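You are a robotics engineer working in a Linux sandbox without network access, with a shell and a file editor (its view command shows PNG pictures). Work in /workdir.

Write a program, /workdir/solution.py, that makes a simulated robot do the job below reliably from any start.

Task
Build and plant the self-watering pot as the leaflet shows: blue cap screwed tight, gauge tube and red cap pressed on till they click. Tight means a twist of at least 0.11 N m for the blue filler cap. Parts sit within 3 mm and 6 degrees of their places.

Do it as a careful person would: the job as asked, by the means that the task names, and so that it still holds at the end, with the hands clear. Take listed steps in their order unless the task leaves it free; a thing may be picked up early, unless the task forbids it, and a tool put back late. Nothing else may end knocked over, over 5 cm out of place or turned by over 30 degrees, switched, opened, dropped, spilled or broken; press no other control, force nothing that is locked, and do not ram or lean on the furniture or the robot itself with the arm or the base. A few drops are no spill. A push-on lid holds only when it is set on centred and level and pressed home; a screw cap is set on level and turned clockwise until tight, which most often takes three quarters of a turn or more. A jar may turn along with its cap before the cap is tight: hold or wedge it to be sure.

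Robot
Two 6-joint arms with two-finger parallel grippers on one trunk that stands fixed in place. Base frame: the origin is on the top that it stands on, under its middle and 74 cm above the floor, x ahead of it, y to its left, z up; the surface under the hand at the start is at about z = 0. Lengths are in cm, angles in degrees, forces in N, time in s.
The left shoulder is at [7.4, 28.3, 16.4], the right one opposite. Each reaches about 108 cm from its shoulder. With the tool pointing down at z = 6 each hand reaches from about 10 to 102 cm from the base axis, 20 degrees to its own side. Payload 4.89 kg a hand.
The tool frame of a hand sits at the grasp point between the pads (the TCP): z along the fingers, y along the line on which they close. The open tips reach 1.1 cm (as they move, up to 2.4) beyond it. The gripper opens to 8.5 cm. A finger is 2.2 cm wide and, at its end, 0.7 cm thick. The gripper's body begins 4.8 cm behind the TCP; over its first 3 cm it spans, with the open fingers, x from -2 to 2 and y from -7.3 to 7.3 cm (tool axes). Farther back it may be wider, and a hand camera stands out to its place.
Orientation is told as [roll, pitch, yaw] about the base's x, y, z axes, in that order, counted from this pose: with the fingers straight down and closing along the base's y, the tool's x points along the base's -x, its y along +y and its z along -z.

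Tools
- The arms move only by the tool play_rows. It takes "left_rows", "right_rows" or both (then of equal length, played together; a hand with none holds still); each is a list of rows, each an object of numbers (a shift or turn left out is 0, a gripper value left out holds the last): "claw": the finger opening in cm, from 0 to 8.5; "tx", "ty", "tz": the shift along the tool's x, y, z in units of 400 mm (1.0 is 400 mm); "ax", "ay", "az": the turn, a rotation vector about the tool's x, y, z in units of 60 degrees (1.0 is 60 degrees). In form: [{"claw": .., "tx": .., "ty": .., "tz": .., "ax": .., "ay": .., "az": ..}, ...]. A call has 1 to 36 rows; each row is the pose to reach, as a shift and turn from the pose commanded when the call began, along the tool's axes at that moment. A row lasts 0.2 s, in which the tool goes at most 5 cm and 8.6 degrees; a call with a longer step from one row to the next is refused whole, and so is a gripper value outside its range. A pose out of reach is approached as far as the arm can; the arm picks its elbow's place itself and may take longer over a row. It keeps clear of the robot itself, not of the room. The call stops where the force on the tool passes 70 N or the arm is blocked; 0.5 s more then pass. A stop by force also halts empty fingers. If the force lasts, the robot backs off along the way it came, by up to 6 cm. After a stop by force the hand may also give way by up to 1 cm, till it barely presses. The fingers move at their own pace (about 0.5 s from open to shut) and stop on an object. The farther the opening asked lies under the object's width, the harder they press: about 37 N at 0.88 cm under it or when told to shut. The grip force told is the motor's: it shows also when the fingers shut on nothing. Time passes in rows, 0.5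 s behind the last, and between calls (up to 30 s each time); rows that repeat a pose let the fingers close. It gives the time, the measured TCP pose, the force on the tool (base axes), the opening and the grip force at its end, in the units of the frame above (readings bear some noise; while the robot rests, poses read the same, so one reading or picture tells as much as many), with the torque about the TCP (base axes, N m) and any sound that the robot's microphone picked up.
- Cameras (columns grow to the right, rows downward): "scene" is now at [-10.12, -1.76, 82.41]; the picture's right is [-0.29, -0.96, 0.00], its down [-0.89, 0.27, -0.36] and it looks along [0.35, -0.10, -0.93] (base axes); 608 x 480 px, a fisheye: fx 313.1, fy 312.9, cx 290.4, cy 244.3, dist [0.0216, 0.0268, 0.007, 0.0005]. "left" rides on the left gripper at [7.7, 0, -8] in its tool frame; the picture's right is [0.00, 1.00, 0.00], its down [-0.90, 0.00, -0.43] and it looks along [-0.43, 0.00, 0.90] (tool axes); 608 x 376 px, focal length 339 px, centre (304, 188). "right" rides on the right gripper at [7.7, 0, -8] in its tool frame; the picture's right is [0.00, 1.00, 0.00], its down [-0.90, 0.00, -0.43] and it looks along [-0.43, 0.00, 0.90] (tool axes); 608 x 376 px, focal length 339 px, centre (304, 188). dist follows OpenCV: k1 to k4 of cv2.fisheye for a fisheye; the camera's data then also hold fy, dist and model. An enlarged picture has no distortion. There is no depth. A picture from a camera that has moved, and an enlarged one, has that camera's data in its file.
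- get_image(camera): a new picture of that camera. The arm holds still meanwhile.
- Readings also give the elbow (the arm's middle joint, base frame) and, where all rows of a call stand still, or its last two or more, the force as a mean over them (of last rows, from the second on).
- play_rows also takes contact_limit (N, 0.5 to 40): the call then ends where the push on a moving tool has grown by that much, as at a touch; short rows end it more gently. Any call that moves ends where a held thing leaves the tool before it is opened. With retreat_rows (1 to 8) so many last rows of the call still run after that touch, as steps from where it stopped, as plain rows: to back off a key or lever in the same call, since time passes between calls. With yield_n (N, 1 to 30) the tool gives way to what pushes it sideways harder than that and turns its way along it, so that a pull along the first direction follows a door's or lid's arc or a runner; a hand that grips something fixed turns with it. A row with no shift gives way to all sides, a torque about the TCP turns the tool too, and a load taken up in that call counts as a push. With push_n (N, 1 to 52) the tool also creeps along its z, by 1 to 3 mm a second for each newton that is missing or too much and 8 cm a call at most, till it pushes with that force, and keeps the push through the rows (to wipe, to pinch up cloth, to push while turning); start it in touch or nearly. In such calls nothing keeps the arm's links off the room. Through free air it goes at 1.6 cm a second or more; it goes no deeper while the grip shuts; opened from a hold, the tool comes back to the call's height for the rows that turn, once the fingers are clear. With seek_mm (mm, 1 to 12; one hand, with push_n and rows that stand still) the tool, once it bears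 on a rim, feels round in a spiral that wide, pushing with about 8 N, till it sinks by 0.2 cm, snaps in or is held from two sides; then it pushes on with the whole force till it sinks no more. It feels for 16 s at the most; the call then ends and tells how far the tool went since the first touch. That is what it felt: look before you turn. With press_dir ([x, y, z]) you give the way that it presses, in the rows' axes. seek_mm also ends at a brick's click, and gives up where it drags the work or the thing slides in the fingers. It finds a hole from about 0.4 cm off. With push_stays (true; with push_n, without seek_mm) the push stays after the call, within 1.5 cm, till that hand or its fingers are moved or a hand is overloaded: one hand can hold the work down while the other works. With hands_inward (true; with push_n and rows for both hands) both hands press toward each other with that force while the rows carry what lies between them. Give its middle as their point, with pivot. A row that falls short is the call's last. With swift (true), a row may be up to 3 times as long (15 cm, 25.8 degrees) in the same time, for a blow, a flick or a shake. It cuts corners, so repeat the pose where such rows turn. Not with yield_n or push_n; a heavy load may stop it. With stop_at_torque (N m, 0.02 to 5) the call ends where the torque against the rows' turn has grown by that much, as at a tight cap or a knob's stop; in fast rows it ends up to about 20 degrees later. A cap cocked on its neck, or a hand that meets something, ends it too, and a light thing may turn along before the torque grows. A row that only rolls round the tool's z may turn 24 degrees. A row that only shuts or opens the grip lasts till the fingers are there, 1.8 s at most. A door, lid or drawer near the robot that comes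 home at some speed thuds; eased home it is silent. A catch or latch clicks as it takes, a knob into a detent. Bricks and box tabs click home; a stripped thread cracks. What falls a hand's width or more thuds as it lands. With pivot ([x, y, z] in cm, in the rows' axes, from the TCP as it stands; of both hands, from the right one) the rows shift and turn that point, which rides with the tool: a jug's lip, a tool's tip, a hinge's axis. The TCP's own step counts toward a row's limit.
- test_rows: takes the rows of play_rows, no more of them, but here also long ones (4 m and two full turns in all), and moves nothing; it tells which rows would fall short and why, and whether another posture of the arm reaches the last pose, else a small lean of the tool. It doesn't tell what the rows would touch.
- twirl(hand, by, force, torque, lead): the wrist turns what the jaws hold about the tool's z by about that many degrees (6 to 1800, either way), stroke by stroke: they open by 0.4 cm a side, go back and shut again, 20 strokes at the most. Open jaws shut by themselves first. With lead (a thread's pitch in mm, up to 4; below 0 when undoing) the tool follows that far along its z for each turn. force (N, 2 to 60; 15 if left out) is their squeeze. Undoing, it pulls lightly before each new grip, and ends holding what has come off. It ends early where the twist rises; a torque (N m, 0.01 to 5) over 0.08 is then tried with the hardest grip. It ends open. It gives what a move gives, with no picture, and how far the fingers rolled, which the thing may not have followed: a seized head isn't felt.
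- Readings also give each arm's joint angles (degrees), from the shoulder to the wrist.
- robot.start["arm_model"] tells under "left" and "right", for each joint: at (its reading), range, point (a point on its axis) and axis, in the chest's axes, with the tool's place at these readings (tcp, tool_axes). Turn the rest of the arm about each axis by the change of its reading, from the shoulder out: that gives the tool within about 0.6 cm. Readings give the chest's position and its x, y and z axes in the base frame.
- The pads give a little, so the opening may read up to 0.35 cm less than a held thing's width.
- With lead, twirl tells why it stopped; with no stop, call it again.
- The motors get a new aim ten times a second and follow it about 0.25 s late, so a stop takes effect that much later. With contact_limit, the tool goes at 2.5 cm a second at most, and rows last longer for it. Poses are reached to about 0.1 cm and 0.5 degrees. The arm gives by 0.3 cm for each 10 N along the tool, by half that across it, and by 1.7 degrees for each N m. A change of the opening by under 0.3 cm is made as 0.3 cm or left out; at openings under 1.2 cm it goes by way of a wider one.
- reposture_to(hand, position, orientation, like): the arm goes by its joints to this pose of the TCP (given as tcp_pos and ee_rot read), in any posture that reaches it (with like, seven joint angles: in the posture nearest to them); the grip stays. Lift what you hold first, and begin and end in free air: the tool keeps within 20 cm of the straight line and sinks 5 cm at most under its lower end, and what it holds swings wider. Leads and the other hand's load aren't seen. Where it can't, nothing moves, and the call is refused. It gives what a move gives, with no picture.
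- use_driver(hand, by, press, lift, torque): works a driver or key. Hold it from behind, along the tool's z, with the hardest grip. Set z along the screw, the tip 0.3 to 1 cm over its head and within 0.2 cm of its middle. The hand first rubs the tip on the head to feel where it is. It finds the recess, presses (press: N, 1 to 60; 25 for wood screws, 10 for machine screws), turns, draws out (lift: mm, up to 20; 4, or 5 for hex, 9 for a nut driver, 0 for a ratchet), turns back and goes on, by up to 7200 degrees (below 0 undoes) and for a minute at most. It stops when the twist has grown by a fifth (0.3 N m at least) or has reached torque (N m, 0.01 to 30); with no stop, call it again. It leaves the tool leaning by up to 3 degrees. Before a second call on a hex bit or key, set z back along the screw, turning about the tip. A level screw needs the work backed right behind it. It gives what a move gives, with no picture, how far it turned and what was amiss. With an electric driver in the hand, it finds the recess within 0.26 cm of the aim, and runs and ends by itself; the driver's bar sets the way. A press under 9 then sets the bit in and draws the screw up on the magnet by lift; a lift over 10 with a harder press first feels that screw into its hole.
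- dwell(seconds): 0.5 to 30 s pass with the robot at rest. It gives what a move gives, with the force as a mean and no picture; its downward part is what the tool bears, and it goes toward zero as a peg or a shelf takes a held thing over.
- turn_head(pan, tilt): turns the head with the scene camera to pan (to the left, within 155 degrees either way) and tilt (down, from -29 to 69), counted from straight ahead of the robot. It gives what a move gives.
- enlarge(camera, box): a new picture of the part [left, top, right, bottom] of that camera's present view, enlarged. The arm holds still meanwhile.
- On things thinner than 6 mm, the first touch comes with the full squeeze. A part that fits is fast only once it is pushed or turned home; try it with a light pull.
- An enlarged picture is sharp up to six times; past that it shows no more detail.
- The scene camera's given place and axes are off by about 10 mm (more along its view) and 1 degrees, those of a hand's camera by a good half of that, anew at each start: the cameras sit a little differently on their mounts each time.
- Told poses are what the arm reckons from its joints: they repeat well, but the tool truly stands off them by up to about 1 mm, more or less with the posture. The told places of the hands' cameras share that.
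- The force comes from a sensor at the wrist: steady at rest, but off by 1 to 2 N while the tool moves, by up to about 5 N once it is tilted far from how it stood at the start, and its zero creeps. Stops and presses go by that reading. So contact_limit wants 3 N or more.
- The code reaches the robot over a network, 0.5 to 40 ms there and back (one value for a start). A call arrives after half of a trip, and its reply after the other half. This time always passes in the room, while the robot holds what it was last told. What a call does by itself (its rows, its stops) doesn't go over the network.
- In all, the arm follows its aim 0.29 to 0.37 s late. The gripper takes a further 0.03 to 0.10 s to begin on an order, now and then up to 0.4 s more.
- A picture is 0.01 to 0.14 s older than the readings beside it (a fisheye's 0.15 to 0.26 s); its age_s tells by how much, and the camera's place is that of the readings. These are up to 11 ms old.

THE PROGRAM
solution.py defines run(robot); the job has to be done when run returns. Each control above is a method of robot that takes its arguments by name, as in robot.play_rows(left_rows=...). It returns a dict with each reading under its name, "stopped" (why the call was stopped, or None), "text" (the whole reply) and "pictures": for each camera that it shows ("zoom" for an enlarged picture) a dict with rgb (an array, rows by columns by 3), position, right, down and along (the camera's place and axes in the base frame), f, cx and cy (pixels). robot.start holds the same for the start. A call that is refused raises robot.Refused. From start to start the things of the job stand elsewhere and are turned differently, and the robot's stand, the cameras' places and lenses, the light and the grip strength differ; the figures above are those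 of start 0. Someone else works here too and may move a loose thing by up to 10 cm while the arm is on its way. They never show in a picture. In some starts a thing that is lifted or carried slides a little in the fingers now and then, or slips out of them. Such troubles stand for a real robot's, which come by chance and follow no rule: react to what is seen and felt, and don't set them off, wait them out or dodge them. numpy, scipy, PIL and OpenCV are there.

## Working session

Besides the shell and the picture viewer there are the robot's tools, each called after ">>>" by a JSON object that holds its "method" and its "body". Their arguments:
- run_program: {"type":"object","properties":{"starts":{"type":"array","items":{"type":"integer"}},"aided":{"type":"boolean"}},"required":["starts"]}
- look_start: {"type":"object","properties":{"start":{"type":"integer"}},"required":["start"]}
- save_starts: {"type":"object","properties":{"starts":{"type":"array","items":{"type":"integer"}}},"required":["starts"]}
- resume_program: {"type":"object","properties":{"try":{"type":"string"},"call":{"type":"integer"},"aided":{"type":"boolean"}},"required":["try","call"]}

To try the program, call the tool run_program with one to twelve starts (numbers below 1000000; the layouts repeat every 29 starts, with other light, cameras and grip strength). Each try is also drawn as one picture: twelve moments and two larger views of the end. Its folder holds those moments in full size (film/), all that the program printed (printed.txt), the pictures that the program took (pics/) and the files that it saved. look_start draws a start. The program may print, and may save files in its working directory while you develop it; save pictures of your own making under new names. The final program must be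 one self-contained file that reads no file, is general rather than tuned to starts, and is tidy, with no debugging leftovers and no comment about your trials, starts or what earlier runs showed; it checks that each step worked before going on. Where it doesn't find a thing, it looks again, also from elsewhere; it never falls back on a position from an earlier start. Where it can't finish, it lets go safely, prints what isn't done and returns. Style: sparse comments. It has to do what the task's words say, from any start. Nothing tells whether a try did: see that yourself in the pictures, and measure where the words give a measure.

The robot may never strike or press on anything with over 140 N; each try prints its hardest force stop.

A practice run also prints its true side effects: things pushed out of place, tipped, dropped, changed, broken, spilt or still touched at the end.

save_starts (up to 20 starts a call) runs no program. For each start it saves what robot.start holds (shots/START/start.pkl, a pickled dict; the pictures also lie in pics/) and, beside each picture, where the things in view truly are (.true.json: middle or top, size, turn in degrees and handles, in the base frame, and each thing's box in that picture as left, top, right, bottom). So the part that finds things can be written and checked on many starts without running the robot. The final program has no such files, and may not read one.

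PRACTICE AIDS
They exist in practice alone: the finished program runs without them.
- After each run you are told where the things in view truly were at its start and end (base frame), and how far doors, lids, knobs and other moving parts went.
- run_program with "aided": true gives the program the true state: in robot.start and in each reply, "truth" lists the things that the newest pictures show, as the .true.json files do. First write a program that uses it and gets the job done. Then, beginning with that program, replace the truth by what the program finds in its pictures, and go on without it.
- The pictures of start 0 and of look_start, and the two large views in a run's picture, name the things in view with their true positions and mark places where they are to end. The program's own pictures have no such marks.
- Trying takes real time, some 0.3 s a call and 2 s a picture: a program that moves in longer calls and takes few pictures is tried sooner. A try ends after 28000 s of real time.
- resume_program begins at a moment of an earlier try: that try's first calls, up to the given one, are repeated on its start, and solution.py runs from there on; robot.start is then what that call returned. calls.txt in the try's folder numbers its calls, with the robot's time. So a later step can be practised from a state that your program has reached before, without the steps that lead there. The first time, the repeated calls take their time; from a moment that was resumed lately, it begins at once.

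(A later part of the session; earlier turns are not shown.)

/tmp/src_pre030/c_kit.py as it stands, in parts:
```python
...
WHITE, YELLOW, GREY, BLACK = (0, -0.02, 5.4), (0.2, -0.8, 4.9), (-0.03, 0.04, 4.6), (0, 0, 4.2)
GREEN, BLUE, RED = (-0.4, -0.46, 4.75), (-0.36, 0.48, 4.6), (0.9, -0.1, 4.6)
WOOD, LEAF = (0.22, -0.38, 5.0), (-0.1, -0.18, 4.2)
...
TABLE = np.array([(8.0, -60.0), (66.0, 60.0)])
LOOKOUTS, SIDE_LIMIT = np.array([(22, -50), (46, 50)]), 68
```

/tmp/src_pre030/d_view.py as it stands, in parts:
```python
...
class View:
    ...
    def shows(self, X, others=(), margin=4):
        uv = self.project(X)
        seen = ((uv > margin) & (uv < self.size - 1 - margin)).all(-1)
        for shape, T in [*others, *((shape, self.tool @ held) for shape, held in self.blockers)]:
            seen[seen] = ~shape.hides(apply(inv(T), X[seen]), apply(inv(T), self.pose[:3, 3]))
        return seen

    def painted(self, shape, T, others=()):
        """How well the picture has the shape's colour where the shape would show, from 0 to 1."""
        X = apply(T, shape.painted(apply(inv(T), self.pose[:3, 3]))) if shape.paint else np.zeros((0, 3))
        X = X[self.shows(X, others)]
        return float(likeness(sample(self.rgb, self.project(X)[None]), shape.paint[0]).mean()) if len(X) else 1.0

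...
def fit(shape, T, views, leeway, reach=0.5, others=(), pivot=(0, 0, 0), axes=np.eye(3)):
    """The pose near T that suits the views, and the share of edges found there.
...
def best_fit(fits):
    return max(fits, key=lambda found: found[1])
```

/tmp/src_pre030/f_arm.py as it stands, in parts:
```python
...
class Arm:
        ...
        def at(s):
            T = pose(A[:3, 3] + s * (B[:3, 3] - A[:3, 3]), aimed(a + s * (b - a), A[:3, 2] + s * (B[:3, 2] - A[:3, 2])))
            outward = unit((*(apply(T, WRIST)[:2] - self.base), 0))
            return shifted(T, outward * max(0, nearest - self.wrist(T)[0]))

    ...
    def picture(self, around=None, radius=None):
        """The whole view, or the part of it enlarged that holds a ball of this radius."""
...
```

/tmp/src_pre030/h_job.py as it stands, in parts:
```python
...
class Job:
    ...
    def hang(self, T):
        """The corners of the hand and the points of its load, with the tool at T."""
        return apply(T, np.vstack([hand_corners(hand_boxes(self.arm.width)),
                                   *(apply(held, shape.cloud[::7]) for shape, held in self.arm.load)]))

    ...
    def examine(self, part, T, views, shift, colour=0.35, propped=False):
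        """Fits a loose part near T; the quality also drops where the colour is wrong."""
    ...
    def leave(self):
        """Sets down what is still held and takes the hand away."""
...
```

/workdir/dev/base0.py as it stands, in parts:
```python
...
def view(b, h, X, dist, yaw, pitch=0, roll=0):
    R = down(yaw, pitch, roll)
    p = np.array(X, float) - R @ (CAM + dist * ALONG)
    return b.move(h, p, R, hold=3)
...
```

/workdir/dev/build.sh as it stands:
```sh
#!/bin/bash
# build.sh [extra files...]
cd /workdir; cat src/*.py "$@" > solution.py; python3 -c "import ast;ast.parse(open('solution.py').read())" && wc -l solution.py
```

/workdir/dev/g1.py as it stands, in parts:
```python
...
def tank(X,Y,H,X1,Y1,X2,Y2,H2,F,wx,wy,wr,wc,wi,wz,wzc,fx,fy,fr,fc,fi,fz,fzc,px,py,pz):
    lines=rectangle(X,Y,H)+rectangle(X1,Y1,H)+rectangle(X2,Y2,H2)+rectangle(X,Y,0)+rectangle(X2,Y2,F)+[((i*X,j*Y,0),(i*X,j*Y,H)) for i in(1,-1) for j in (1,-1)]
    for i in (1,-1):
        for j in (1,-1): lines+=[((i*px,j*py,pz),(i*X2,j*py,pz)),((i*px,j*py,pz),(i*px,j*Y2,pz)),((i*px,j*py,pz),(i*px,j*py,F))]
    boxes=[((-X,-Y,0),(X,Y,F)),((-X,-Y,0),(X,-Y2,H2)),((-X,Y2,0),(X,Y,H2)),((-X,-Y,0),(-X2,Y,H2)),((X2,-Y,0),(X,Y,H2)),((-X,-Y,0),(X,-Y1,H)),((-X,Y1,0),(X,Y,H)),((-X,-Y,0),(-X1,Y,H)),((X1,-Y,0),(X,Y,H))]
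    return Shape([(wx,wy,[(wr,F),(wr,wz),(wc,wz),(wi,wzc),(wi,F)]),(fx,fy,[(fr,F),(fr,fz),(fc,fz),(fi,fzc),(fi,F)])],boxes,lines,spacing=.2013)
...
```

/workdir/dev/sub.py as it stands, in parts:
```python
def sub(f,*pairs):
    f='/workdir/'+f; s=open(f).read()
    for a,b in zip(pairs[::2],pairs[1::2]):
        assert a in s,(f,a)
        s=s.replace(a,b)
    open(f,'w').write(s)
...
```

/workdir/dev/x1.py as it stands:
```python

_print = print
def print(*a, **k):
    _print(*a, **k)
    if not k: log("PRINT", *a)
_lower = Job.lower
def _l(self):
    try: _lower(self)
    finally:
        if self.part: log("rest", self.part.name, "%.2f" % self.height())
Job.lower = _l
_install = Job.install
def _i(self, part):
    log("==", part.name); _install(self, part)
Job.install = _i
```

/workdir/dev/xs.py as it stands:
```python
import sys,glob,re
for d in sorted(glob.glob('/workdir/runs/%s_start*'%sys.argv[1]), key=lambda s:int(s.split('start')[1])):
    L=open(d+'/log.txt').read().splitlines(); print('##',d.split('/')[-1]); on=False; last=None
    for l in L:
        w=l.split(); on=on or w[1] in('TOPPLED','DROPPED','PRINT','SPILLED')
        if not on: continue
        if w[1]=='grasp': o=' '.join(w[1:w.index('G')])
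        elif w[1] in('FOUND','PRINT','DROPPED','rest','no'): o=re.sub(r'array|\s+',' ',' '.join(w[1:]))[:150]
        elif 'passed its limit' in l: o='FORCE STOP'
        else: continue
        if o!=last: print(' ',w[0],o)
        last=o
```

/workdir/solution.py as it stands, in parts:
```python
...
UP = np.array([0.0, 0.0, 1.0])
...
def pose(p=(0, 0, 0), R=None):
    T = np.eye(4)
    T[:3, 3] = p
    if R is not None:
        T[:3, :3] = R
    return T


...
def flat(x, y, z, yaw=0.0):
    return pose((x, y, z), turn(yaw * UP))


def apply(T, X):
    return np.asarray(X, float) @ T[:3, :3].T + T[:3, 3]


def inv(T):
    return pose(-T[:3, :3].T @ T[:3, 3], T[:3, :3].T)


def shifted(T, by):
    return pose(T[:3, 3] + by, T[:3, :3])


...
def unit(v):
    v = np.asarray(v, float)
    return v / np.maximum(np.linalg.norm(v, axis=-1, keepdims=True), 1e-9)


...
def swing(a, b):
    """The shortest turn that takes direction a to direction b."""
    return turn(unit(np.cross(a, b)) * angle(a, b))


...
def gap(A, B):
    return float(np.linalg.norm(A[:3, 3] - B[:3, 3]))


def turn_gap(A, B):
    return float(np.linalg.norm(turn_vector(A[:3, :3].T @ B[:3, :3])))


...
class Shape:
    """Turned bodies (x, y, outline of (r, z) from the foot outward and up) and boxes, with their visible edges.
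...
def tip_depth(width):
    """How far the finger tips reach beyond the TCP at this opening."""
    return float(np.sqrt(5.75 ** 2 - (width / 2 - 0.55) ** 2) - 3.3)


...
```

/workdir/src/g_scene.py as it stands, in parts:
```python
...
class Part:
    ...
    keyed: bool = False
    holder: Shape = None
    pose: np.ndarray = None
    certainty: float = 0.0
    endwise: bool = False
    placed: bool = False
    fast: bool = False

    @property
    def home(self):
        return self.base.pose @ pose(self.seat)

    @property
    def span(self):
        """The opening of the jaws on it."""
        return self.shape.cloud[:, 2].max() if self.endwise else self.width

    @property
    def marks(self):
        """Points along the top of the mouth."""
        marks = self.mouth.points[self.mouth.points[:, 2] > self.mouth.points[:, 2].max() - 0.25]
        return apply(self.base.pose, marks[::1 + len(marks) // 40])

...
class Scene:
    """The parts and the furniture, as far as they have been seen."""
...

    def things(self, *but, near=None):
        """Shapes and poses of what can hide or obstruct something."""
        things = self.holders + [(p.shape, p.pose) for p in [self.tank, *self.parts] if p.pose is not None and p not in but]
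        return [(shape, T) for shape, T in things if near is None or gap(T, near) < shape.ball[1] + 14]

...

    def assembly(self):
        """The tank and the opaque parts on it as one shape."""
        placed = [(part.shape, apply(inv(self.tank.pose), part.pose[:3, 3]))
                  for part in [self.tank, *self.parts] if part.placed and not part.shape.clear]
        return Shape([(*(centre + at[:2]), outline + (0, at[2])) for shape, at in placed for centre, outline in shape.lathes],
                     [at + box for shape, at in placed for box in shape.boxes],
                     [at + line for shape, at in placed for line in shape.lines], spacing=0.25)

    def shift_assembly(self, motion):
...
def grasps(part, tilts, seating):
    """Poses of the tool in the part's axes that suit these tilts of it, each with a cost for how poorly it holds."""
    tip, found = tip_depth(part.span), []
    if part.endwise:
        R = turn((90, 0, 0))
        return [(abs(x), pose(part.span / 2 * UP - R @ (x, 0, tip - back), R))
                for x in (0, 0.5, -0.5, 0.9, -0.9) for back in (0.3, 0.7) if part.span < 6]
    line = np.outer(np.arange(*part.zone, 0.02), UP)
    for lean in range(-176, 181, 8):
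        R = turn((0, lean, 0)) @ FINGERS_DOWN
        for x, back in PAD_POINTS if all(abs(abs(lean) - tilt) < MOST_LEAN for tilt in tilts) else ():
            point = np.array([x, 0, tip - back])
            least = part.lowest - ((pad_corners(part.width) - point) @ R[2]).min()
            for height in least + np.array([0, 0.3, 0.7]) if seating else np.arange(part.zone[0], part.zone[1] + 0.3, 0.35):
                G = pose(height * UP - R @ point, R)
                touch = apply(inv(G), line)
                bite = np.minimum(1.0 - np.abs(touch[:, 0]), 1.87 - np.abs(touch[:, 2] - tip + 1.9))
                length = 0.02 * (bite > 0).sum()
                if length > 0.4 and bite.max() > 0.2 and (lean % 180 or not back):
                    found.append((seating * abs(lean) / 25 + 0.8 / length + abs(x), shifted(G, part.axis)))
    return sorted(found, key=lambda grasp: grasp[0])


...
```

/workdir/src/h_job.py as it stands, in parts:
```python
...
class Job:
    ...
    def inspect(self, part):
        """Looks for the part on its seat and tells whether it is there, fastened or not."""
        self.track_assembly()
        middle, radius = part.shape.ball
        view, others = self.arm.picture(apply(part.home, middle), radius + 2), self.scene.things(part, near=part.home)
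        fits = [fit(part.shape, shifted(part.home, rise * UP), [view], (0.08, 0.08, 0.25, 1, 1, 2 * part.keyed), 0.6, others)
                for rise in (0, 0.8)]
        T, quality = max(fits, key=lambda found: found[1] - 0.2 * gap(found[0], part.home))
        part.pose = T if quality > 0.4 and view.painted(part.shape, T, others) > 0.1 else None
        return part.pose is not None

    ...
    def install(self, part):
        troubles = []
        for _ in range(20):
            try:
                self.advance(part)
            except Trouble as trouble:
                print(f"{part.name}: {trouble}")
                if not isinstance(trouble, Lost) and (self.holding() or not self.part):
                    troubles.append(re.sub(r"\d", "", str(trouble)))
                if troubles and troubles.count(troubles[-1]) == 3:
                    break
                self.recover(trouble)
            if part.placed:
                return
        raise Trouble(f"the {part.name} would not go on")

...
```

View /tmp/m.png

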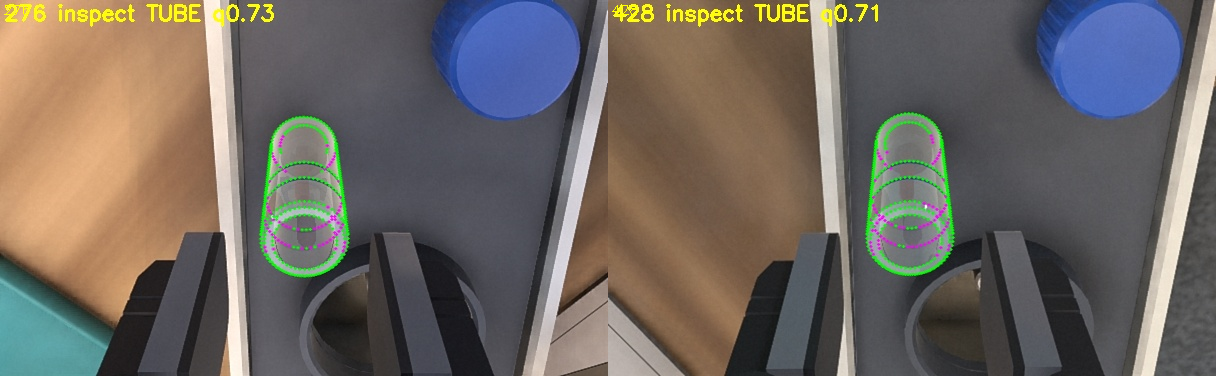

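```bash
cd /workdir && cat src/*.py > /tmp/all.py && python3 -m pyflakes /tmp/all.py 2>&1 | head; awk 'length>120{print FILENAME": "FNR": "length}' src/*.py | wc -l; awk 'length>120{print FILENAME":"FNR":"length": "$0}' src/*.py; python3 - <<'E'
import ast,re,collections
s=open('/tmp/all.py').read(); t=ast.parse(s)
names=set()
for n in ast.walk(t):
    if isinstance(n,(ast.FunctionDef,ast.ClassDef)): names.add(n.name)
    if isinstance(n,ast.Name) and isinstance(n.ctx,ast.Store): names.add(n.id)
    if isinstance(n,ast.Attribute) and isinstance(n.ctx,ast.Store): names.add(n.attr)
    if isinstance(n,ast.arg): names.add(n.arg)
code=ast.unparse(t)
print([n for n in names if len(re.findall(r'\b'+n+r'\b',code))<2])
# locals assigned but never read
for f in ast.walk(t):
    if isinstance(f,ast.FunctionDef):
        st={n.id for n in ast.walk(f) if isinstance(n,ast.Name) and isinstance(n.ctx,ast.Store)}|{a.arg for a in f.args.args}
        ld={n.id for n in ast.walk(f) if isinstance(n,ast.Name) and isinstance(n.ctx,ast.Load)}
        u=st-ld-{'_','self'}
        if u: print(f.name,u)
E
```

```text
python3.13: No module named pyflakes
21
src/c_kit.py:16:123:     return [((-X, -Y, 0), (X, -y, top)), ((-X, y, 0), (X, Y, top)), ((-X, -Y, 0), (-x, Y, top)), ((x, -Y, 0), (X, Y, top))]
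src/c_kit.py:51:124: FLOAT = turned([(0, 0), (0.7, 0), (0.8, 0.15), (0.8, 2.25), (0.71, 2.4), (0.165, 2.4), (0.165, 7.2), (0.08, 7.5), (0, 7.5)],
src/c_kit.py:53:124: STRAINER = turned([(0, 0), (0.62, 0), (0.7, 0.1), (0.7, 2.4), (1.08, 2.4), (1.08, 3.3), (0.62, 3.3), (0.62, 2.4), (0, 2.4)],
src/c_kit.py:55:125: BLUE_CAP = turned([(1.17, 0), (1.49, 0), (1.49, 2.14), (1.35, 2.3), (0, 2.3), (0, 2.05), (1.17, 2.05)], paint=(BLUE, 0, 2.3))
src/c_kit.py:59:124: POT = turned([(0.56, 0), (2.1, 0), (2.47, 3.1), (2.8, 3.1), (2.8, 4.3), (2.26, 4.3), (2.15, 4.2), (1.82, 0.5), (0.56, 0.5)],
src/c_kit.py:61:121: PLANT = turned([(0, 0), (1.71, 0), (2.05, 2.7), (2.05, 4.85), (1.9, 5.05), (0, 5.05)], spacing=0.2, paint=(LEAF, 5.2, 9),
src/d_view.py:73:127:         seen = view.shows(X, [*others, *[(shape, T)] * (not shape.clear)]) & (np.abs((unit(X - camera) * along).sum(1)) < 0.97)
src/e_find.py:81:122:     T = max((T, T @ flat(0, 0, 0, 180)), key=lambda way: fit(shape, way @ within, [view], (0.1, 0.1, 0, 0, 0, 0), 0.3)[1])
src/e_find.py:91:121:     """How a camera truly sits on its mount, where the tank stands, and the misfit, from the tank's pose in each view."""
src/f_arm.py:67:123:         rows = np.cumsum([0] + [max(gap(P, Q) / step, turn_gap(P, Q) / turn_step, 1e-6) for P, Q in zip(poses, poses[1:])])
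src/g_scene.py:108:124:         things = self.holders + [(p.shape, p.pose) for p in [self.tank, *self.parts] if p.pose is not None and p not in but]
src/g_scene.py:146:126:         return Shape([(*(centre + at[:2]), outline + (0, at[2])) for shape, at in placed for centre, outline in shape.lathes],
src/g_scene.py:188:124:             for height in least + np.array([0, 0.3, 0.7]) if seating else np.arange(part.zone[0], part.zone[1] + 0.3, 0.35):
src/h_job.py:113:122:         if quality > 0.55 and view.painted(shape, T) > 0.25 and all(gap(T, other) > 2 for _, other in self.scene.holders):
src/h_job.py:171:124:             best = best_fit([best, *(self.examine(part, shifted(T, far * sight), views, 0.4) for far in (-2.4, -1.2, 1.2))])
src/h_job.py:225:124:         others = scene.things(tank, *(part for part in scene.parts if part.placed and not part.shape.clear), near=tank.pose)
src/h_job.py:237:121:             T, quality = fit(part.mouth, base.pose, [view], (0.1, 0.1, 0, 0, 0, 0.3 * (part is scene.deck)), 0.3, others)
src/h_job.py:246:125:         fits = [fit(part.shape, shifted(part.home, rise * UP), [view], (0.08, 0.08, 0.25, 1, 1, 2 * part.keyed), 0.6, others)
src/h_job.py:272:124:         rise = max(3.0, top + 1.5 - self.hang(part.pose @ G)[:, 2].min() + tip_depth(part.span) - tip_depth(arm.width)) * UP
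src/h_job.py:301:123:         T, quality = fit(part.shape, was, [view], (0.15, 0.08, 0.08, 0.4, 1.5, 0.7 * part.keyed), 0.4, others, pivot, axes)
src/h_job.py:343:124:         return pose(home[:3, 3] + height * UP, home[:3, :3] if self.part.keyed else swing(R[:, 2], UP) @ R) @ inv(self.held)
['run']
```

```bash
cd /workdir && cat > /tmp/ed4.py <<'E'
exec(open('/workdir/dev/sub.py').read())
sub('src/c_kit.py',
'''    return [((-X, -Y, 0), (X, -y, top)), ((-X, y, 0), (X, Y, top)), ((-X, -Y, 0), (-x, Y, top)), ((x, -Y, 0), (X, Y, top))]
''','''    return [((-X, -Y, 0), (X, -y, top)), ((-X, y, 0), (X, Y, top)),
            ((-X, -Y, 0), (-x, Y, top)), ((x, -Y, 0), (X, Y, top))]
''',
'''(0.165, 2.4), (0.165, 7.2), (0.08, 7.5), (0, 7.5)],
               paint=(YELLOW, 0, 2.4))''','''(0.165, 2.4), (0.165, 7.2), (0.08, 7.5),
                (0, 7.5)], paint=(YELLOW, 0, 2.4))''',
'''(0.62, 3.3), (0.62, 2.4), (0, 2.4)],
                  paint=(GREEN, 2.5, 3.3))''','''(0.62, 3.3), (0.62, 2.4),
                   (0, 2.4)], paint=(GREEN, 2.5, 3.3))''',
'''(0, 2.05), (1.17, 2.05)], paint=(BLUE, 0, 2.3))''','''(0, 2.05), (1.17, 2.05)],
                  paint=(BLUE, 0, 2.3))''',
'''(2.15, 4.2), (1.82, 0.5), (0.56, 0.5)],
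             spacing=0.2, paint=(BLACK, 0, 4.3))''','''(2.15, 4.2), (1.82, 0.5),
              (0.56, 0.5)], spacing=0.2, paint=(BLACK, 0, 4.3))''',
'''(0, 5.05)], spacing=0.2, paint=(LEAF, 5.2, 9),
               lines=[line''','''(0, 5.05)], spacing=0.2,
               paint=(LEAF, 5.2, 9), lines=[line''',
'''LOOKOUTS, SIDE_LIMIT = np.array([(22, -50), (46, 50)]), 68
''','''LOOKOUTS = np.array([(22, -50), (46, 50)])  # the area that the cameras are put over
SIDE_LIMIT = 68  # no part of a hand grips farther out
''')
sub('src/d_view.py',
'''        seen = view.shows(X, [*others, *[(shape, T)] * (not shape.clear)]) & (np.abs((unit(X - camera) * along).sum(1)) < 0.97)
''','''        end_on = np.abs((unit(X - camera) * along).sum(1)) >= 0.97
        seen = view.shows(X, others if shape.clear else [*others, (shape, T)]) & ~end_on
''')
sub('src/e_find.py',
'''    T = max((T, T @ flat(0, 0, 0, 180)), key=lambda way: fit(shape, way @ within, [view], (0.1, 0.1, 0, 0, 0, 0), 0.3)[1])
''','''    ways = T, T @ flat(0, 0, 0, 180)
    T = max(ways, key=lambda way: fit(shape, way @ within, [view], (0.1, 0.1, 0, 0, 0, 0), 0.3)[1])
''',
'''    """How a camera truly sits on its mount, where the tank stands, and the misfit, from the tank's pose in each view."""
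''','''    """How a camera truly sits on its mount, where the tank stands, and the misfit, from the tank in each view."""
''')
sub('src/f_arm.py',
'''        rows = np.cumsum([0] + [max(gap(P, Q) / step, turn_gap(P, Q) / turn_step, 1e-6) for P, Q in zip(poses, poses[1:])])
''','''        lengths = [max(gap(P, Q) / step, turn_gap(P, Q) / turn_step, 1e-6) for P, Q in zip(poses, poses[1:])]
        rows = np.cumsum([0] + lengths)
''')
sub('src/g_scene.py',
'''        things = self.holders + [(p.shape, p.pose) for p in [self.tank, *self.parts] if p.pose is not None and p not in but]
''','''        parts = [part for part in [self.tank, *self.parts] if part.pose is not None and part not in but]
        things = self.holders + [(part.shape, part.pose) for part in parts]
''',
'''        placed = [(part.shape, apply(inv(self.tank.pose), part.pose[:3, 3]))
                  for part in [self.tank, *self.parts] if part.placed and not part.shape.clear]
        return Shape([(*(centre + at[:2]), outline + (0, at[2])) for shape, at in placed for centre, outline in shape.lathes],
                     [at + box for shape, at in placed for box in shape.boxes],
                     [at + line for shape, at in placed for line in shape.lines], spacing=0.25)
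''','''        placed = [(part.shape, apply(inv(self.tank.pose), part.pose[:3, 3])) for part in self.built]
        lathes = [(*(xy + at[:2]), outline + (0, at[2])) for shape, at in placed for xy, outline in shape.lathes]
        boxes = [at + box for shape, at in placed for box in shape.boxes]
        lines = [at + line for shape, at in placed for line in shape.lines]
        return Shape(lathes, boxes, lines, spacing=0.25)
''',
'''    def assembly(self):
        """The tank and the opaque parts on it as one shape."""
''','''    def assembly(self):
        """What is built as one shape."""
''',
'''    def things(self, *but, near=None):
''','''    @property
    def built(self):
        """The tank and the opaque parts on it."""
        return [part for part in [self.tank, *self.parts] if part.placed and not part.shape.clear]

    def things(self, *but, near=None):
''',
'''            for height in least + np.array([0, 0.3, 0.7]) if seating else np.arange(part.zone[0], part.zone[1] + 0.3, 0.35):
''','''            for height in least + np.array([0, 0.3, 0.7]) if seating else anywhere:
''',
'''    line = np.outer(np.arange(*part.zone, 0.02), UP)
''','''    line, anywhere = np.outer(np.arange(*part.zone, 0.02), UP), np.arange(part.zone[0], part.zone[1] + 0.3, 0.35)
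''')
sub('src/h_job.py',
'''        if quality > 0.55 and view.painted(shape, T) > 0.25 and all(gap(T, other) > 2 for _, other in self.scene.holders):
''','''        new = all(gap(T, other) > 2 for _, other in self.scene.holders)
        if new and quality > 0.55 and view.painted(shape, T) > 0.25:
''',
'''            best = best_fit([best, *(self.examine(part, shifted(T, far * sight), views, 0.4) for far in (-2.4, -1.2, 1.2))])
''','''            starts = [shifted(T, far * sight) for far in (-2.4, -1.2, 1.2)]
            best = best_fit([best, *(self.examine(part, start, views, 0.4) for start in starts)])
''',
'''        others = scene.things(tank, *(part for part in scene.parts if part.placed and not part.shape.clear), near=tank.pose)
''','''        others = scene.things(*scene.built, near=tank.pose)
''',
'''            T, quality = fit(part.mouth, base.pose, [view], (0.1, 0.1, 0, 0, 0, 0.3 * (part is scene.deck)), 0.3, others)
''','''            leeway = (0.1, 0.1, 0, 0, 0, 0.3 * (part is scene.deck))
            T, quality = fit(part.mouth, base.pose, [view], leeway, 0.3, others)
''',
'''        view, others = self.arm.picture(apply(part.home, middle), radius + 2), self.scene.things(part, near=part.home)
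        fits = [fit(part.shape, shifted(part.home, rise * UP), [view], (0.08, 0.08, 0.25, 1, 1, 2 * part.keyed), 0.6, others)
                for rise in (0, 0.8)]
''','''        view, others = self.arm.picture(apply(part.home, middle), radius + 2), self.scene.things(part, near=part.home)
        leeway = (0.08, 0.08, 0.25, 1, 1, 2 * part.keyed)
        fits = [fit(part.shape, shifted(part.home, rise * UP), [view], leeway, 0.6, others) for rise in (0, 0.8)]
''',
'''        rise = max(3.0, top + 1.5 - self.hang(part.pose @ G)[:, 2].min() + tip_depth(part.span) - tip_depth(arm.width)) * UP
''','''        tips = self.hang(part.pose @ G)[:, 2].min() + tip_depth(arm.width) - tip_depth(part.span)
        rise = max(3.0, top + 1.5 - tips) * UP
''',
'''        T, quality = fit(part.shape, was, [view], (0.15, 0.08, 0.08, 0.4, 1.5, 0.7 * part.keyed), 0.4, others, pivot, axes)
''','''        leeway = (0.15, 0.08, 0.08, 0.4, 1.5, 0.7 * part.keyed)
        T, quality = fit(part.shape, was, [view], leeway, 0.4, others, pivot, axes)
''',
'''        return pose(home[:3, 3] + height * UP, home[:3, :3] if self.part.keyed else swing(R[:, 2], UP) @ R) @ inv(self.held)
''','''        upright = home[:3, :3] if self.part.keyed else swing(R[:, 2], UP) @ R
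        return pose(home[:3, 3] + height * UP, upright) @ inv(self.held)
''',
'''    except Trouble as trouble:
        print(f"Giving up: {trouble}.")
    try:
        job.leave()
    except Trouble as trouble:
''','''    except Exception as trouble:  # whatever it is, the hand still has to let go
        print(f"Giving up: {trouble}.")
    try:
        job.leave()
    except Trouble as trouble:
''')
E
python3 /tmp/ed4.py && awk 'length>120{print FILENAME":"FNR":"length": "$0}' src/*.py; dev/build.sh; python3 -c "
import solution as s; sc=s.Scene(); print([p.name for p in sc.parts], len(s.grasps(sc.parts[3],(180,180),False)))"
```

```text
1564 solution.py
['wick', 'float', 'deck', 'strainer', 'blue cap', 'gauge tube', 'red cap', 'inner pot', 'plant'] 244
```

```bash
cd /workdir && dev/build.sh dev/trace.py dev/x1.py dev/x4.py
```

```text
1727 solution.py
```

>>> {"method": "run_program", "body": {"starts": [43008,43018,44019,46020,41021,28022,27023,22024], "aided": true}}

```text
start 43008: the program ran to its end; ended at 422 s after 269 calls; force stops 0; side effects: none; picture: runs/031_start43008/film.png
truly, at the start (base frame, cm): pot tank middle [29.4, -0.6, 2.8], turned -120.0 degrees; yellow float middle [23.0, 32.0, 4.2], turned -90.0 degrees; grey deck middle [34.9, 24.9, 2.1], turned 40.0 degrees; green strainer middle [28.5, -39.4, 1.7], turned -143.0 degrees; black inner pot middle [36.0, -21.0, 2.6], turned -90.0 degrees; baby alocasia middle [35.3, -31.0, 4.5], turned -90.0 degrees; blue filler cap middle [20.2, -42.9, 1.2], turned -124.0 degrees; clear gauge tube middle [23.0, 25.5, 2.9], turned -90.0 degrees; red gauge cap middle [29.9, -22.9, 1.1], turned 128.0 degrees; self-watering pot leaflet middle [55.5, 3.0, 13.3], turned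 -90.0 degrees; teal planter tray middle [30.0, -26.0, 0.8], turned -90.0 degrees; blue planter tray middle [30.0, 32.0, 0.8], turned -90.0 degrees
truly, at the end (base frame, cm): pot tank middle [29.4, -0.6, 2.8], turned -120.0 degrees; clay wick middle [31.4, 2.9, 2.2], turned -150.0 degrees; grey deck middle [29.3, -0.6, 5.5], turned -121.0 degrees; green strainer middle [25.0, -4.1, 5.6], turned -165.0 degrees; black inner pot middle [36.0, -21.0, 2.6], turned -90.0 degrees; baby alocasia middle [35.3, -31.0, 4.5], turned -90.0 degrees; blue filler cap middle [20.2, -42.9, 1.2], turned -124.0 degrees; clear gauge tube middle [23.0, 25.5, 2.9], turned -90.0 degrees; red gauge cap middle [29.9, -22.9, 1.1], turned 128.0 degrees
strainer: slipped
strainer: the strainer is not where it was
OK

start 43018: the program ran to its end; ended at 351 s after 244 calls; force stops 0; side effects: none; picture: runs/031_start43018/film.png
truly, at the start (base frame, cm): pot tank middle [36.2, 2.4, 2.8], turned -141.0 degrees; grey deck middle [39.4, 31.2, 2.0], turned -46.0 degrees; green strainer middle [27.8, -17.5, 1.7], turned -105.0 degrees; black inner pot middle [41.0, -26.0, 2.6], turned -90.0 degrees; baby alocasia middle [40.3, -36.0, 4.5], turned -90.0 degrees; blue filler cap middle [33.2, -40.0, 1.6], turned -151.0 degrees; red gauge cap middle [25.3, -38.4, 1.1], turned 25.0 degrees; self-watering pot leaflet middle [61.2, 2.4, 13.3], turned -88.0 degrees; blue planter tray middle [35.0, 27.0, 0.8], turned -90.0 degrees; teal planter tray middle [35.0, -31.0, 0.8], turned -90.0 degrees
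truly, at the end (base frame, cm): pot tank middle [36.2, 2.4, 2.8], turned -141.0 degrees; clay wick middle [39.3, 4.9, 2.2], turned -171.0 degrees; yellow float middle [36.4, -1.1, 4.6], turned -141.0 degrees; grey deck middle [36.2, 2.4, 5.5], turned -141.0 degrees; green strainer middle [30.9, 0.7, 5.6], turned -102.0 degrees; black inner pot middle [41.0, -26.0, 2.6], turned -90.0 degrees; baby alocasia middle [40.3, -36.0, 4.5], turned -90.0 degrees; blue filler cap middle [33.2, -40.0, 1.6], turned -151.0 degrees; red gauge cap middle [25.3, -38.4, 1.1], turned 25.0 degrees
strainer: slipped
OK

start 44019: the program ran to its end; ended at 584 s after 329 calls; force stops 0; side effects: none; picture: runs/031_start44019/film.png
truly, at the start (base frame, cm): pot tank middle [31.9, -0.4, 2.8], turned -149.0 degrees; grey deck middle [41.0, 35.6, 2.0], turned -85.0 degrees; green strainer middle [31.9, -19.5, 2.1], turned 134.0 degrees; black inner pot middle [41.0, -21.0, 2.6], turned -90.0 degrees; baby alocasia middle [40.3, -31.0, 4.5], turned -90.0 degrees; blue filler cap middle [34.8, -45.2, 1.2], turned -32.0 degrees; clear gauge tube middle [28.0, 25.5, 2.9], turned -90.0 degrees; red gauge cap middle [23.2, -33.4, 1.1], turned -76.0 degrees; self-watering pot leaflet middle [60.8, 3.2, 13.3], turned -90.0 degrees; blue planter tray middle [35.0, 32.0, 0.8], turned -90.0 degrees; teal planter tray middle [35.0, -26.0, 0.8], turned -90.0 degrees
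truly, at the end (base frame, cm): pot tank middle [31.9, -0.4, 2.8], turned -149.0 degrees; clay wick middle [35.3, 1.6, 2.2], turned -90.0 degrees; yellow float middle [31.6, -3.9, 4.6], turned -153.0 degrees; grey deck middle [31.9, -0.4, 5.5], turned -150.0 degrees; black inner pot middle [41.0, -21.0, 2.6], turned -90.0 degrees; baby alocasia middle [40.3, -31.0, 4.5], turned -90.0 degrees; blue filler cap middle [26.4, -1.3, 6.4], turned -18.0 degrees; clear gauge tube middle [28.0, 25.5, 2.9], turned -90.0 degrees; red gauge cap middle [23.2, -33.4, 1.1], turned -76.0 degrees
blue cap: slipped
OK

start 46020: the program ran to its end; ended at 658 s after 382 calls; force stops 0; side effects: none; picture: runs/031_start46020/film.png
truly, at the start (base frame, cm): pot tank middle [31.9, -0.4, 2.8], turned -149.0 degrees; grey deck middle [41.0, 35.6, 2.0], turned -85.0 degrees; green strainer middle [31.9, -19.5, 2.1], turned 134.0 degrees; black inner pot middle [41.0, -21.0, 2.6], turned -90.0 degrees; baby alocasia middle [40.3, -31.0, 4.5], turned -90.0 degrees; blue filler cap middle [34.8, -45.2, 1.2], turned -32.0 degrees; clear gauge tube middle [28.0, 25.5, 2.9], turned -90.0 degrees; red gauge cap middle [23.2, -33.4, 1.1], turned -76.0 degrees; self-watering pot leaflet middle [60.8, 3.2, 13.3], turned -90.0 degrees; teal planter tray middle [35.0, -26.0, 0.8], turned -90.0 degrees; blue planter tray middle [35.0, 32.0, 0.8], turned -90.0 degrees; tube plug middle [54.3, -57.0, 0.7], turned 90.0 degrees; tube plug middle [54.3, -58.9, 0.7], turned 90.0 degrees
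truly, at the end (base frame, cm): pot tank middle [31.9, -0.4, 2.8], turned -150.0 degrees; clay wick middle [35.4, 1.6, 2.2], turned -89.0 degrees; yellow float middle [31.6, -3.9, 4.6], turned -170.0 degrees; grey deck middle [31.9, -0.4, 5.5], turned -150.0 degrees; black inner pot middle [41.0, -21.0, 2.6], turned -90.0 degrees; baby alocasia middle [40.3, -31.0, 4.5], turned -90.0 degrees; blue filler cap middle [26.4, -1.3, 6.4], turned 32.0 degrees; clear gauge tube middle [31.6, -3.9, 7.6], turned -119.0 degrees; red gauge cap middle [31.6, -3.9, 10.0], turned 149.0 degrees
red cap: slipped
OK

start 41021: the program ran to its end; ended at 256 s after 162 calls; force stops 0; side effects: none; picture: runs/031_start41021/film.png
truly, at the start (base frame, cm): pot tank middle [38.6, -1.4, 2.8], turned 120.0 degrees; yellow float middle [28.0, 32.0, 4.2], turned -90.0 degrees; grey deck middle [38.0, 23.0, 2.2], turned 107.0 degrees; green strainer middle [30.2, -16.1, 2.1], turned -80.0 degrees; black inner pot middle [41.0, -21.0, 2.6], turned -90.0 degrees; baby alocasia middle [40.3, -31.0, 4.5], turned -90.0 degrees; blue filler cap middle [25.8, -8.6, 1.2], turned 130.0 degrees; clear gauge tube middle [28.0, 25.5, 2.9], turned -90.0 degrees; red gauge cap middle [31.0, -30.9, 1.1], turned -108.0 degrees; self-watering pot leaflet middle [60.8, 0.6, 13.3], turned -90.0 degrees; blue planter tray middle [35.0, 32.0, 0.8], turned -90.0 degrees; teal planter tray middle [35.0, -26.0, 0.8], turned -90.0 degrees
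truly, at the end (base frame, cm): pot tank middle [38.6, -1.4, 2.8], turned 120.0 degrees; clay wick middle [40.6, -4.9, 2.2], turned -75.0 degrees; yellow float middle [35.1, -1.1, 4.6], turned -88.0 degrees; grey deck middle [38.0, 23.0, 2.2], turned 107.0 degrees; green strainer middle [30.2, -16.1, 2.1], turned -80.0 degrees; black inner pot middle [41.0, -21.0, 2.6], turned -90.0 degrees; baby alocasia middle [40.3, -31.0, 4.5], turned -90.0 degrees; blue filler cap middle [25.8, -8.6, 1.2], turned 130.0 degrees; clear gauge tube middle [28.0, 25.5, 2.9], turned -90.0 degrees; red gauge cap middle [31.0, -30.9, 1.1], turned -108.0 degrees
float: slipped
OK

start 28022: the program ran to its end; ended at 1936 s after 1032 calls; force stops 0; side effects: none; picture: runs/031_start28022/film.png
truly, at the start (base frame, cm): pot tank middle [37.0, 8.0, 2.8], turned 95.0 degrees; yellow float middle [28.0, 32.0, 4.2], turned -90.0 degrees; grey deck middle [49.5, 34.1, 2.3], turned 12.0 degrees; green strainer middle [32.9, -30.9, 2.1], turned -96.0 degrees; black inner pot middle [41.0, -21.0, 2.6], turned -90.0 degrees; baby alocasia middle [40.3, -31.0, 4.5], turned -90.0 degrees; clear gauge tube middle [28.0, 25.5, 2.9], turned -90.0 degrees; red gauge cap middle [24.3, -36.5, 1.1], turned -70.0 degrees; self-watering pot leaflet middle [60.5, 3.0, 13.3], turned -90.0 degrees; teal planter tray middle [35.0, -26.0, 0.8], turned -90.0 degrees; blue planter tray middle [35.0, 32.0, 0.8], turned -90.0 degrees
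truly, at the end (base frame, cm): pot tank middle [37.0, 8.0, 2.8], turned 95.0 degrees; clay wick middle [37.3, 4.0, 2.2], turned -76.0 degrees; grey deck middle [37.1, 8.0, 5.5], turned 94.0 degrees; black inner pot middle [37.4, 4.0, 5.3], turned -22.0 degrees; baby alocasia middle [39.1, -32.6, 2.5], turned 20.0 degrees; blue filler cap middle [38.7, 13.4, 6.4], turned -164.0 degrees; clear gauge tube middle [34.1, 9.8, 7.6], turned -85.0 degrees; red gauge cap middle [34.1, 9.8, 10.0], turned 98.0 degrees
plant: slipped
plant: no way to grip the plant
plant: no way to grip the plant
plant: no way to grip the plant
FAILED the plant would not go on

start 27023: the program ran to its end; ended at 598 s after 368 calls; force stops 0; side effects: none; picture: runs/031_start27023/film.png
truly, at the start (base frame, cm): pot tank middle [38.5, 4.6, 2.8], turned -15.0 degrees; grey deck middle [48.9, 35.1, 2.4], turned -8.0 degrees; green strainer middle [33.1, -25.4, 2.1], turned -16.0 degrees; black inner pot middle [41.0, -21.0, 2.6], turned -90.0 degrees; baby alocasia middle [40.3, -31.0, 4.5], turned -90.0 degrees; blue filler cap middle [34.9, -36.2, 1.6], turned 24.0 degrees; red gauge cap middle [25.7, -9.3, 0.7], turned 73.0 degrees; self-watering pot leaflet middle [61.4, 2.0, 13.3], turned -90.0 degrees; teal planter tray middle [35.0, -26.0, 0.8], turned -90.0 degrees; blue planter tray middle [35.0, 32.0, 0.8], turned -90.0 degrees
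truly, at the end (base frame, cm): pot tank middle [38.5, 4.6, 2.8], turned -15.0 degrees; clay wick middle [34.7, 5.6, 2.2], turned -90.0 degrees; yellow float middle [41.2, 6.8, 4.6], turned -130.0 degrees; grey deck middle [38.6, 4.7, 5.5], turned -15.0 degrees; black inner pot middle [34.7, 5.7, 5.3], turned -57.0 degrees; baby alocasia middle [40.3, -31.0, 4.5], turned -90.0 degrees; blue filler cap middle [43.1, 1.4, 6.4], turned 147.0 degrees; clear gauge tube middle [41.3, 6.9, 7.6], turned -119.0 degrees; red gauge cap middle [41.3, 6.9, 10.0], turned 73.0 degrees
inner pot: slipped
OK

start 22024: the program ran to its end; ended at 251 s after 183 calls; force stops 0; side effects: none; picture: runs/031_start22024/film.png
truly, at the start (base frame, cm): pot tank middle [38.1, 6.7, 2.8], turned 61.0 degrees; grey deck middle [50.0, 35.3, 2.2], turned -1.0 degrees; green strainer middle [24.6, -9.8, 1.7], turned -41.0 degrees; black inner pot middle [41.0, -21.0, 2.6], turned -90.0 degrees; baby alocasia middle [40.3, -31.0, 4.5], turned -90.0 degrees; blue filler cap middle [34.2, -23.9, 1.6], turned 161.0 degrees; clear gauge tube middle [28.0, 25.5, 2.9], turned -90.0 degrees; red gauge cap middle [26.2, -16.4, 1.1], turned 33.0 degrees; self-watering pot leaflet middle [60.7, 1.5, 13.3], turned -90.0 degrees; blue planter tray middle [35.0, 32.0, 0.8], turned -90.0 degrees; teal planter tray middle [35.0, -26.0, 0.8], turned -90.0 degrees
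truly, at the end (base frame, cm): pot tank middle [38.1, 6.7, 2.8], turned 61.0 degrees; clay wick middle [36.2, 3.2, 2.2], turned -89.0 degrees; grey deck middle [38.1, 6.7, 5.5], turned 60.0 degrees; green strainer middle [24.6, -9.8, 1.7], turned -41.0 degrees; black inner pot middle [41.0, -21.0, 2.6], turned -90.0 degrees; baby alocasia middle [40.3, -31.0, 4.5], turned -90.0 degrees; blue filler cap middle [34.2, -23.9, 1.6], turned 161.0 degrees; clear gauge tube middle [28.0, 25.5, 2.9], turned -90.0 degrees; red gauge cap middle [26.2, -16.4, 1.1], turned 33.0 degrees
deck: slipped
OK
```

```bash
cd /workdir && python3 dev/xs.py 031 | sed -n '/28022/,/^## /p;/43008/,/^## /p' | cut -c1-190; ls runs/031_start28022/ov/scene*; ls runs/031_start28022/film
```

```text
## 031_start28022
  606.4 DROPPED at [ 36.87 -26.32 18.5 ]
  606.4 PRINT plant: slipped
  1065.8 FOUND plant ( ([36.45, 4.12, 5.79]), 99) TRUE [39.1, -32.6, 2.5] yaw 20.0 tilt 86 z [-1.5, 6.6]
  1065.8 no grasp left plant
  1071.9 no grasp right plant
  1076.7 no grasp left plant
  1080.2 no grasp right plant
  1080.2 PRINT plant: no way to grip the plant
  1508.6 FOUND plant ( ([36.4 , 3.54, 5.21]), 88) TRUE [39.1, -32.6, 2.5] yaw 20.0 tilt 86 z [-1.5, 6.6]
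  1508.6 no grasp left plant
  1515.1 no grasp right plant
  1520.6 no grasp left plant
  1525.1 no grasp right plant
  1525.1 PRINT plant: no way to grip the plant
  1919.9 FOUND plant ( ([36.31, 4.79, 5.12]), 88) TRUE [39.1, -32.6, 2.5] yaw 20.0 tilt 86 z [-1.5, 6.6]
  1919.9 no grasp left plant
  1926.0 no grasp right plant
  1931.2 no grasp left plant
  1934.8 no grasp right plant
  1934.8 PRINT plant: no way to grip the plant
  1934.8 PRINT FAILED the plant would not go on
## 031_start41021
## 031_start43008
  249.0 PRINT strainer: slipped
  265.8 FOUND strainer ( ([28.76, -3.54, 6.77]), 180) TRUE [28.7, -3.4, 6.8] yaw -110.0 tilt 180 z [5.1, 8.4]
  265.8 no grasp right strainer
  271.8 no grasp left strainer
  271.8 grasp strainer left Clearing 180>180 lean 4 yaw -15 twist 32 room 0.44
  309.4 no grasp left strainer
  314.5 no grasp right strainer
  316.8 grasp strainer left Clearing 180>180 lean 4 yaw 3 twist 4 room 0.37
  324.9 PRINT strainer: the strainer is not where it was
  339.2 FOUND strainer ( ([35.64, 31.02, 1.33]), 81) TRUE [35.6, 31.1, 1.4] yaw 159.0 tilt 81 z [-0.3, 3.0]
  339.2 grasp strainer left Clearing 81>0 lean 41 yaw -87 twist -62 room 0.98
  376.1 grasp strainer left Seat 0>0 lean 0 yaw 0 twist 1 room 1.00
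  412.8 rest strainer -0.01
  416.8 PRINT OK
## 031_start43018
runs/031_start28022/ov/scene_0077.pkl
runs/031_start28022/ov/scene_0125.pkl
runs/031_start28022/ov/scene_0164.pkl
runs/031_start28022/ov/scene_0214.pkl
runs/031_start28022/ov/scene_0262.pkl
runs/031_start28022/ov/scene_0409.pkl
runs/031_start28022/ov/scene_0458.pkl
runs/031_start28022/ov/scene_0510.pkl
runs/031_start28022/ov/scene_0550.pkl
runs/031_start28022/ov/scene_0583.pkl
runs/031_start28022/ov/scene_1065.pkl
runs/031_start28022/ov/scene_1508.pkl
runs/031_start28022/ov/scene_1919.pkl
00_0s.png
01_58s.png
02_101s.png
03_171s.png
04_268s.png
05_399s.png
06_626s.png
07_838s.png
08_1046s.png
09_1334s.png
10_1567s.png
11_1936s.png
```

View /workdir/runs/031_start28022/film.png

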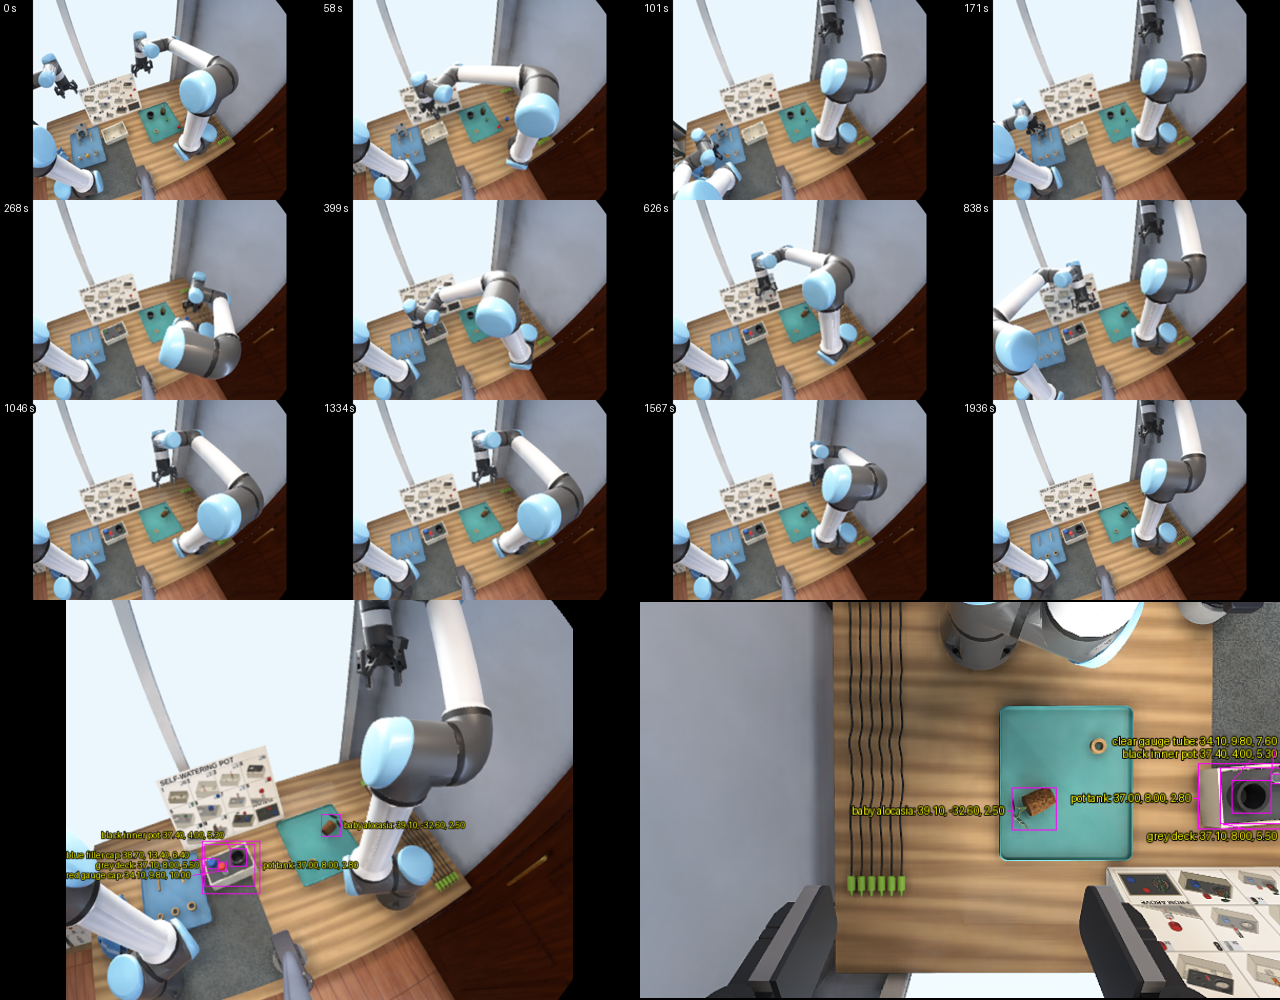

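```bash
cd /workdir && awk '$1>606 && $1<1070' runs/031_start28022/log.txt | grep -E "at \[ ?(3[4-9]|4[0-3])[0-9. ]* +-(2[7-9]|3[0-6])" | cut -c1-170 | head -40; awk '$1>606 && $1<1070' runs/031_start28022/log.txt | grep -c "#"; sed -n 1,60p dev/lib.py
```

```text
 629.1 #210 sightings1 PLANT q0.11 p0.44 n308 at [ 43.25 -31.18   0.4 ] d [-0.21 -0.06  0.  ] r [0.  0.  1.5] t0
172
import glob, pickle, sys, json
for _f in sorted(glob.glob('/workdir/src/*.py')): exec(compile(open(_f).read(), _f, 'exec'))
np.set_printoptions(precision=2, suppress=True, linewidth=170)
_SC = Scene()
def named(n): return _SC.parts[int(n[1])].mouth if n[0] == 'M' and n[1].isdigit() else HOLDERS[int(n[1])] if n[0] == 'H' and n[1].isdigit() else globals()[n]
def unpack(p):
    return View(dict(rgb=cv2.imdecode(p['jpg'], 1), f=p['f'], cx=p['cx'], cy=p['cy']), p['tool'], inv(p['tool']) @ p['pose'],
                [(fingers(p['width']), np.eye(4))] + [(named(n), X) for n, X in p['load']])
def loadfit(run, n):
    d = pickle.load(open(f'/workdir/runs/{run}/ov/{n:03d}.pkl', 'rb'))
    d['views'] = [unpack(p) for p in d['views']]; d['name'] = d['shape']; d['shape'] = named(d['shape'])
    d['others'] = [(named(n), X) for n, X in d['others'] if n]
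    return d
def overlay(v, shape, T, others=(), text=''):
    im = np.ascontiguousarray(v.rgb[..., ::-1]).copy()
    p = Probe(v, shape, T, .1, others)
    if len(p.points):
        tr = p.nearest(np.zeros(len(p.points)), max(.025, 1.2 * p.pixel))[1]
        for (x, y), t in zip(v.project(p.points), tr):
            cv2.circle(im, (int(round(x * 16)), int(round(y * 16))), 14, (0, 255, 0) if t > .3 else (255, 0, 255), -1, cv2.LINE_AA, 4)
    cv2.putText(im, text, (4, 20), 0, .7, (0, 255, 255), 2)
    return im
def grid(ims, out='/tmp/m.jpg', cols=3, scale=.7):
    ims = [cv2.resize(i, (int(608 * scale), int(376 * scale)), interpolation=cv2.INTER_AREA) for i in ims]
    ims += [0 * ims[0]] * (-len(ims) % cols)
    cv2.imwrite(out, np.vstack([np.hstack(ims[i:i + cols]) for i in range(0, len(ims), cols)]))
def loadscene(f):
    d = pickle.load(open(f, 'rb')); sc = Scene(); sc.trays = d['trays']; sc.holders = [(HOLDERS[i], T) for i, T in d['holders']]
    for p, (T, placed) in zip([sc.tank, *sc.parts], d['poses']): p.pose, p.placed = T, placed
    return sc, sc.parts[d['part']]
def fakerig():
    class R: start = pickle.load(open('/workdir/shots/0/start.pkl', 'rb'))
    return Rig(R())
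def picview(f, width=8.5):
    j = json.load(open(f[:-4] + '.json')); A = Rotation.from_matrix(np.array([j['right'], j['down'], j['along']]).T).as_matrix()
    mount = fakerig().arms[0].mount; cam = pose(j['position'], A)
    return View(dict(j, rgb=cv2.imread(f)[..., ::-1].copy()), cam @ inv(mount), mount, [(fingers(width), np.eye(4))])
```

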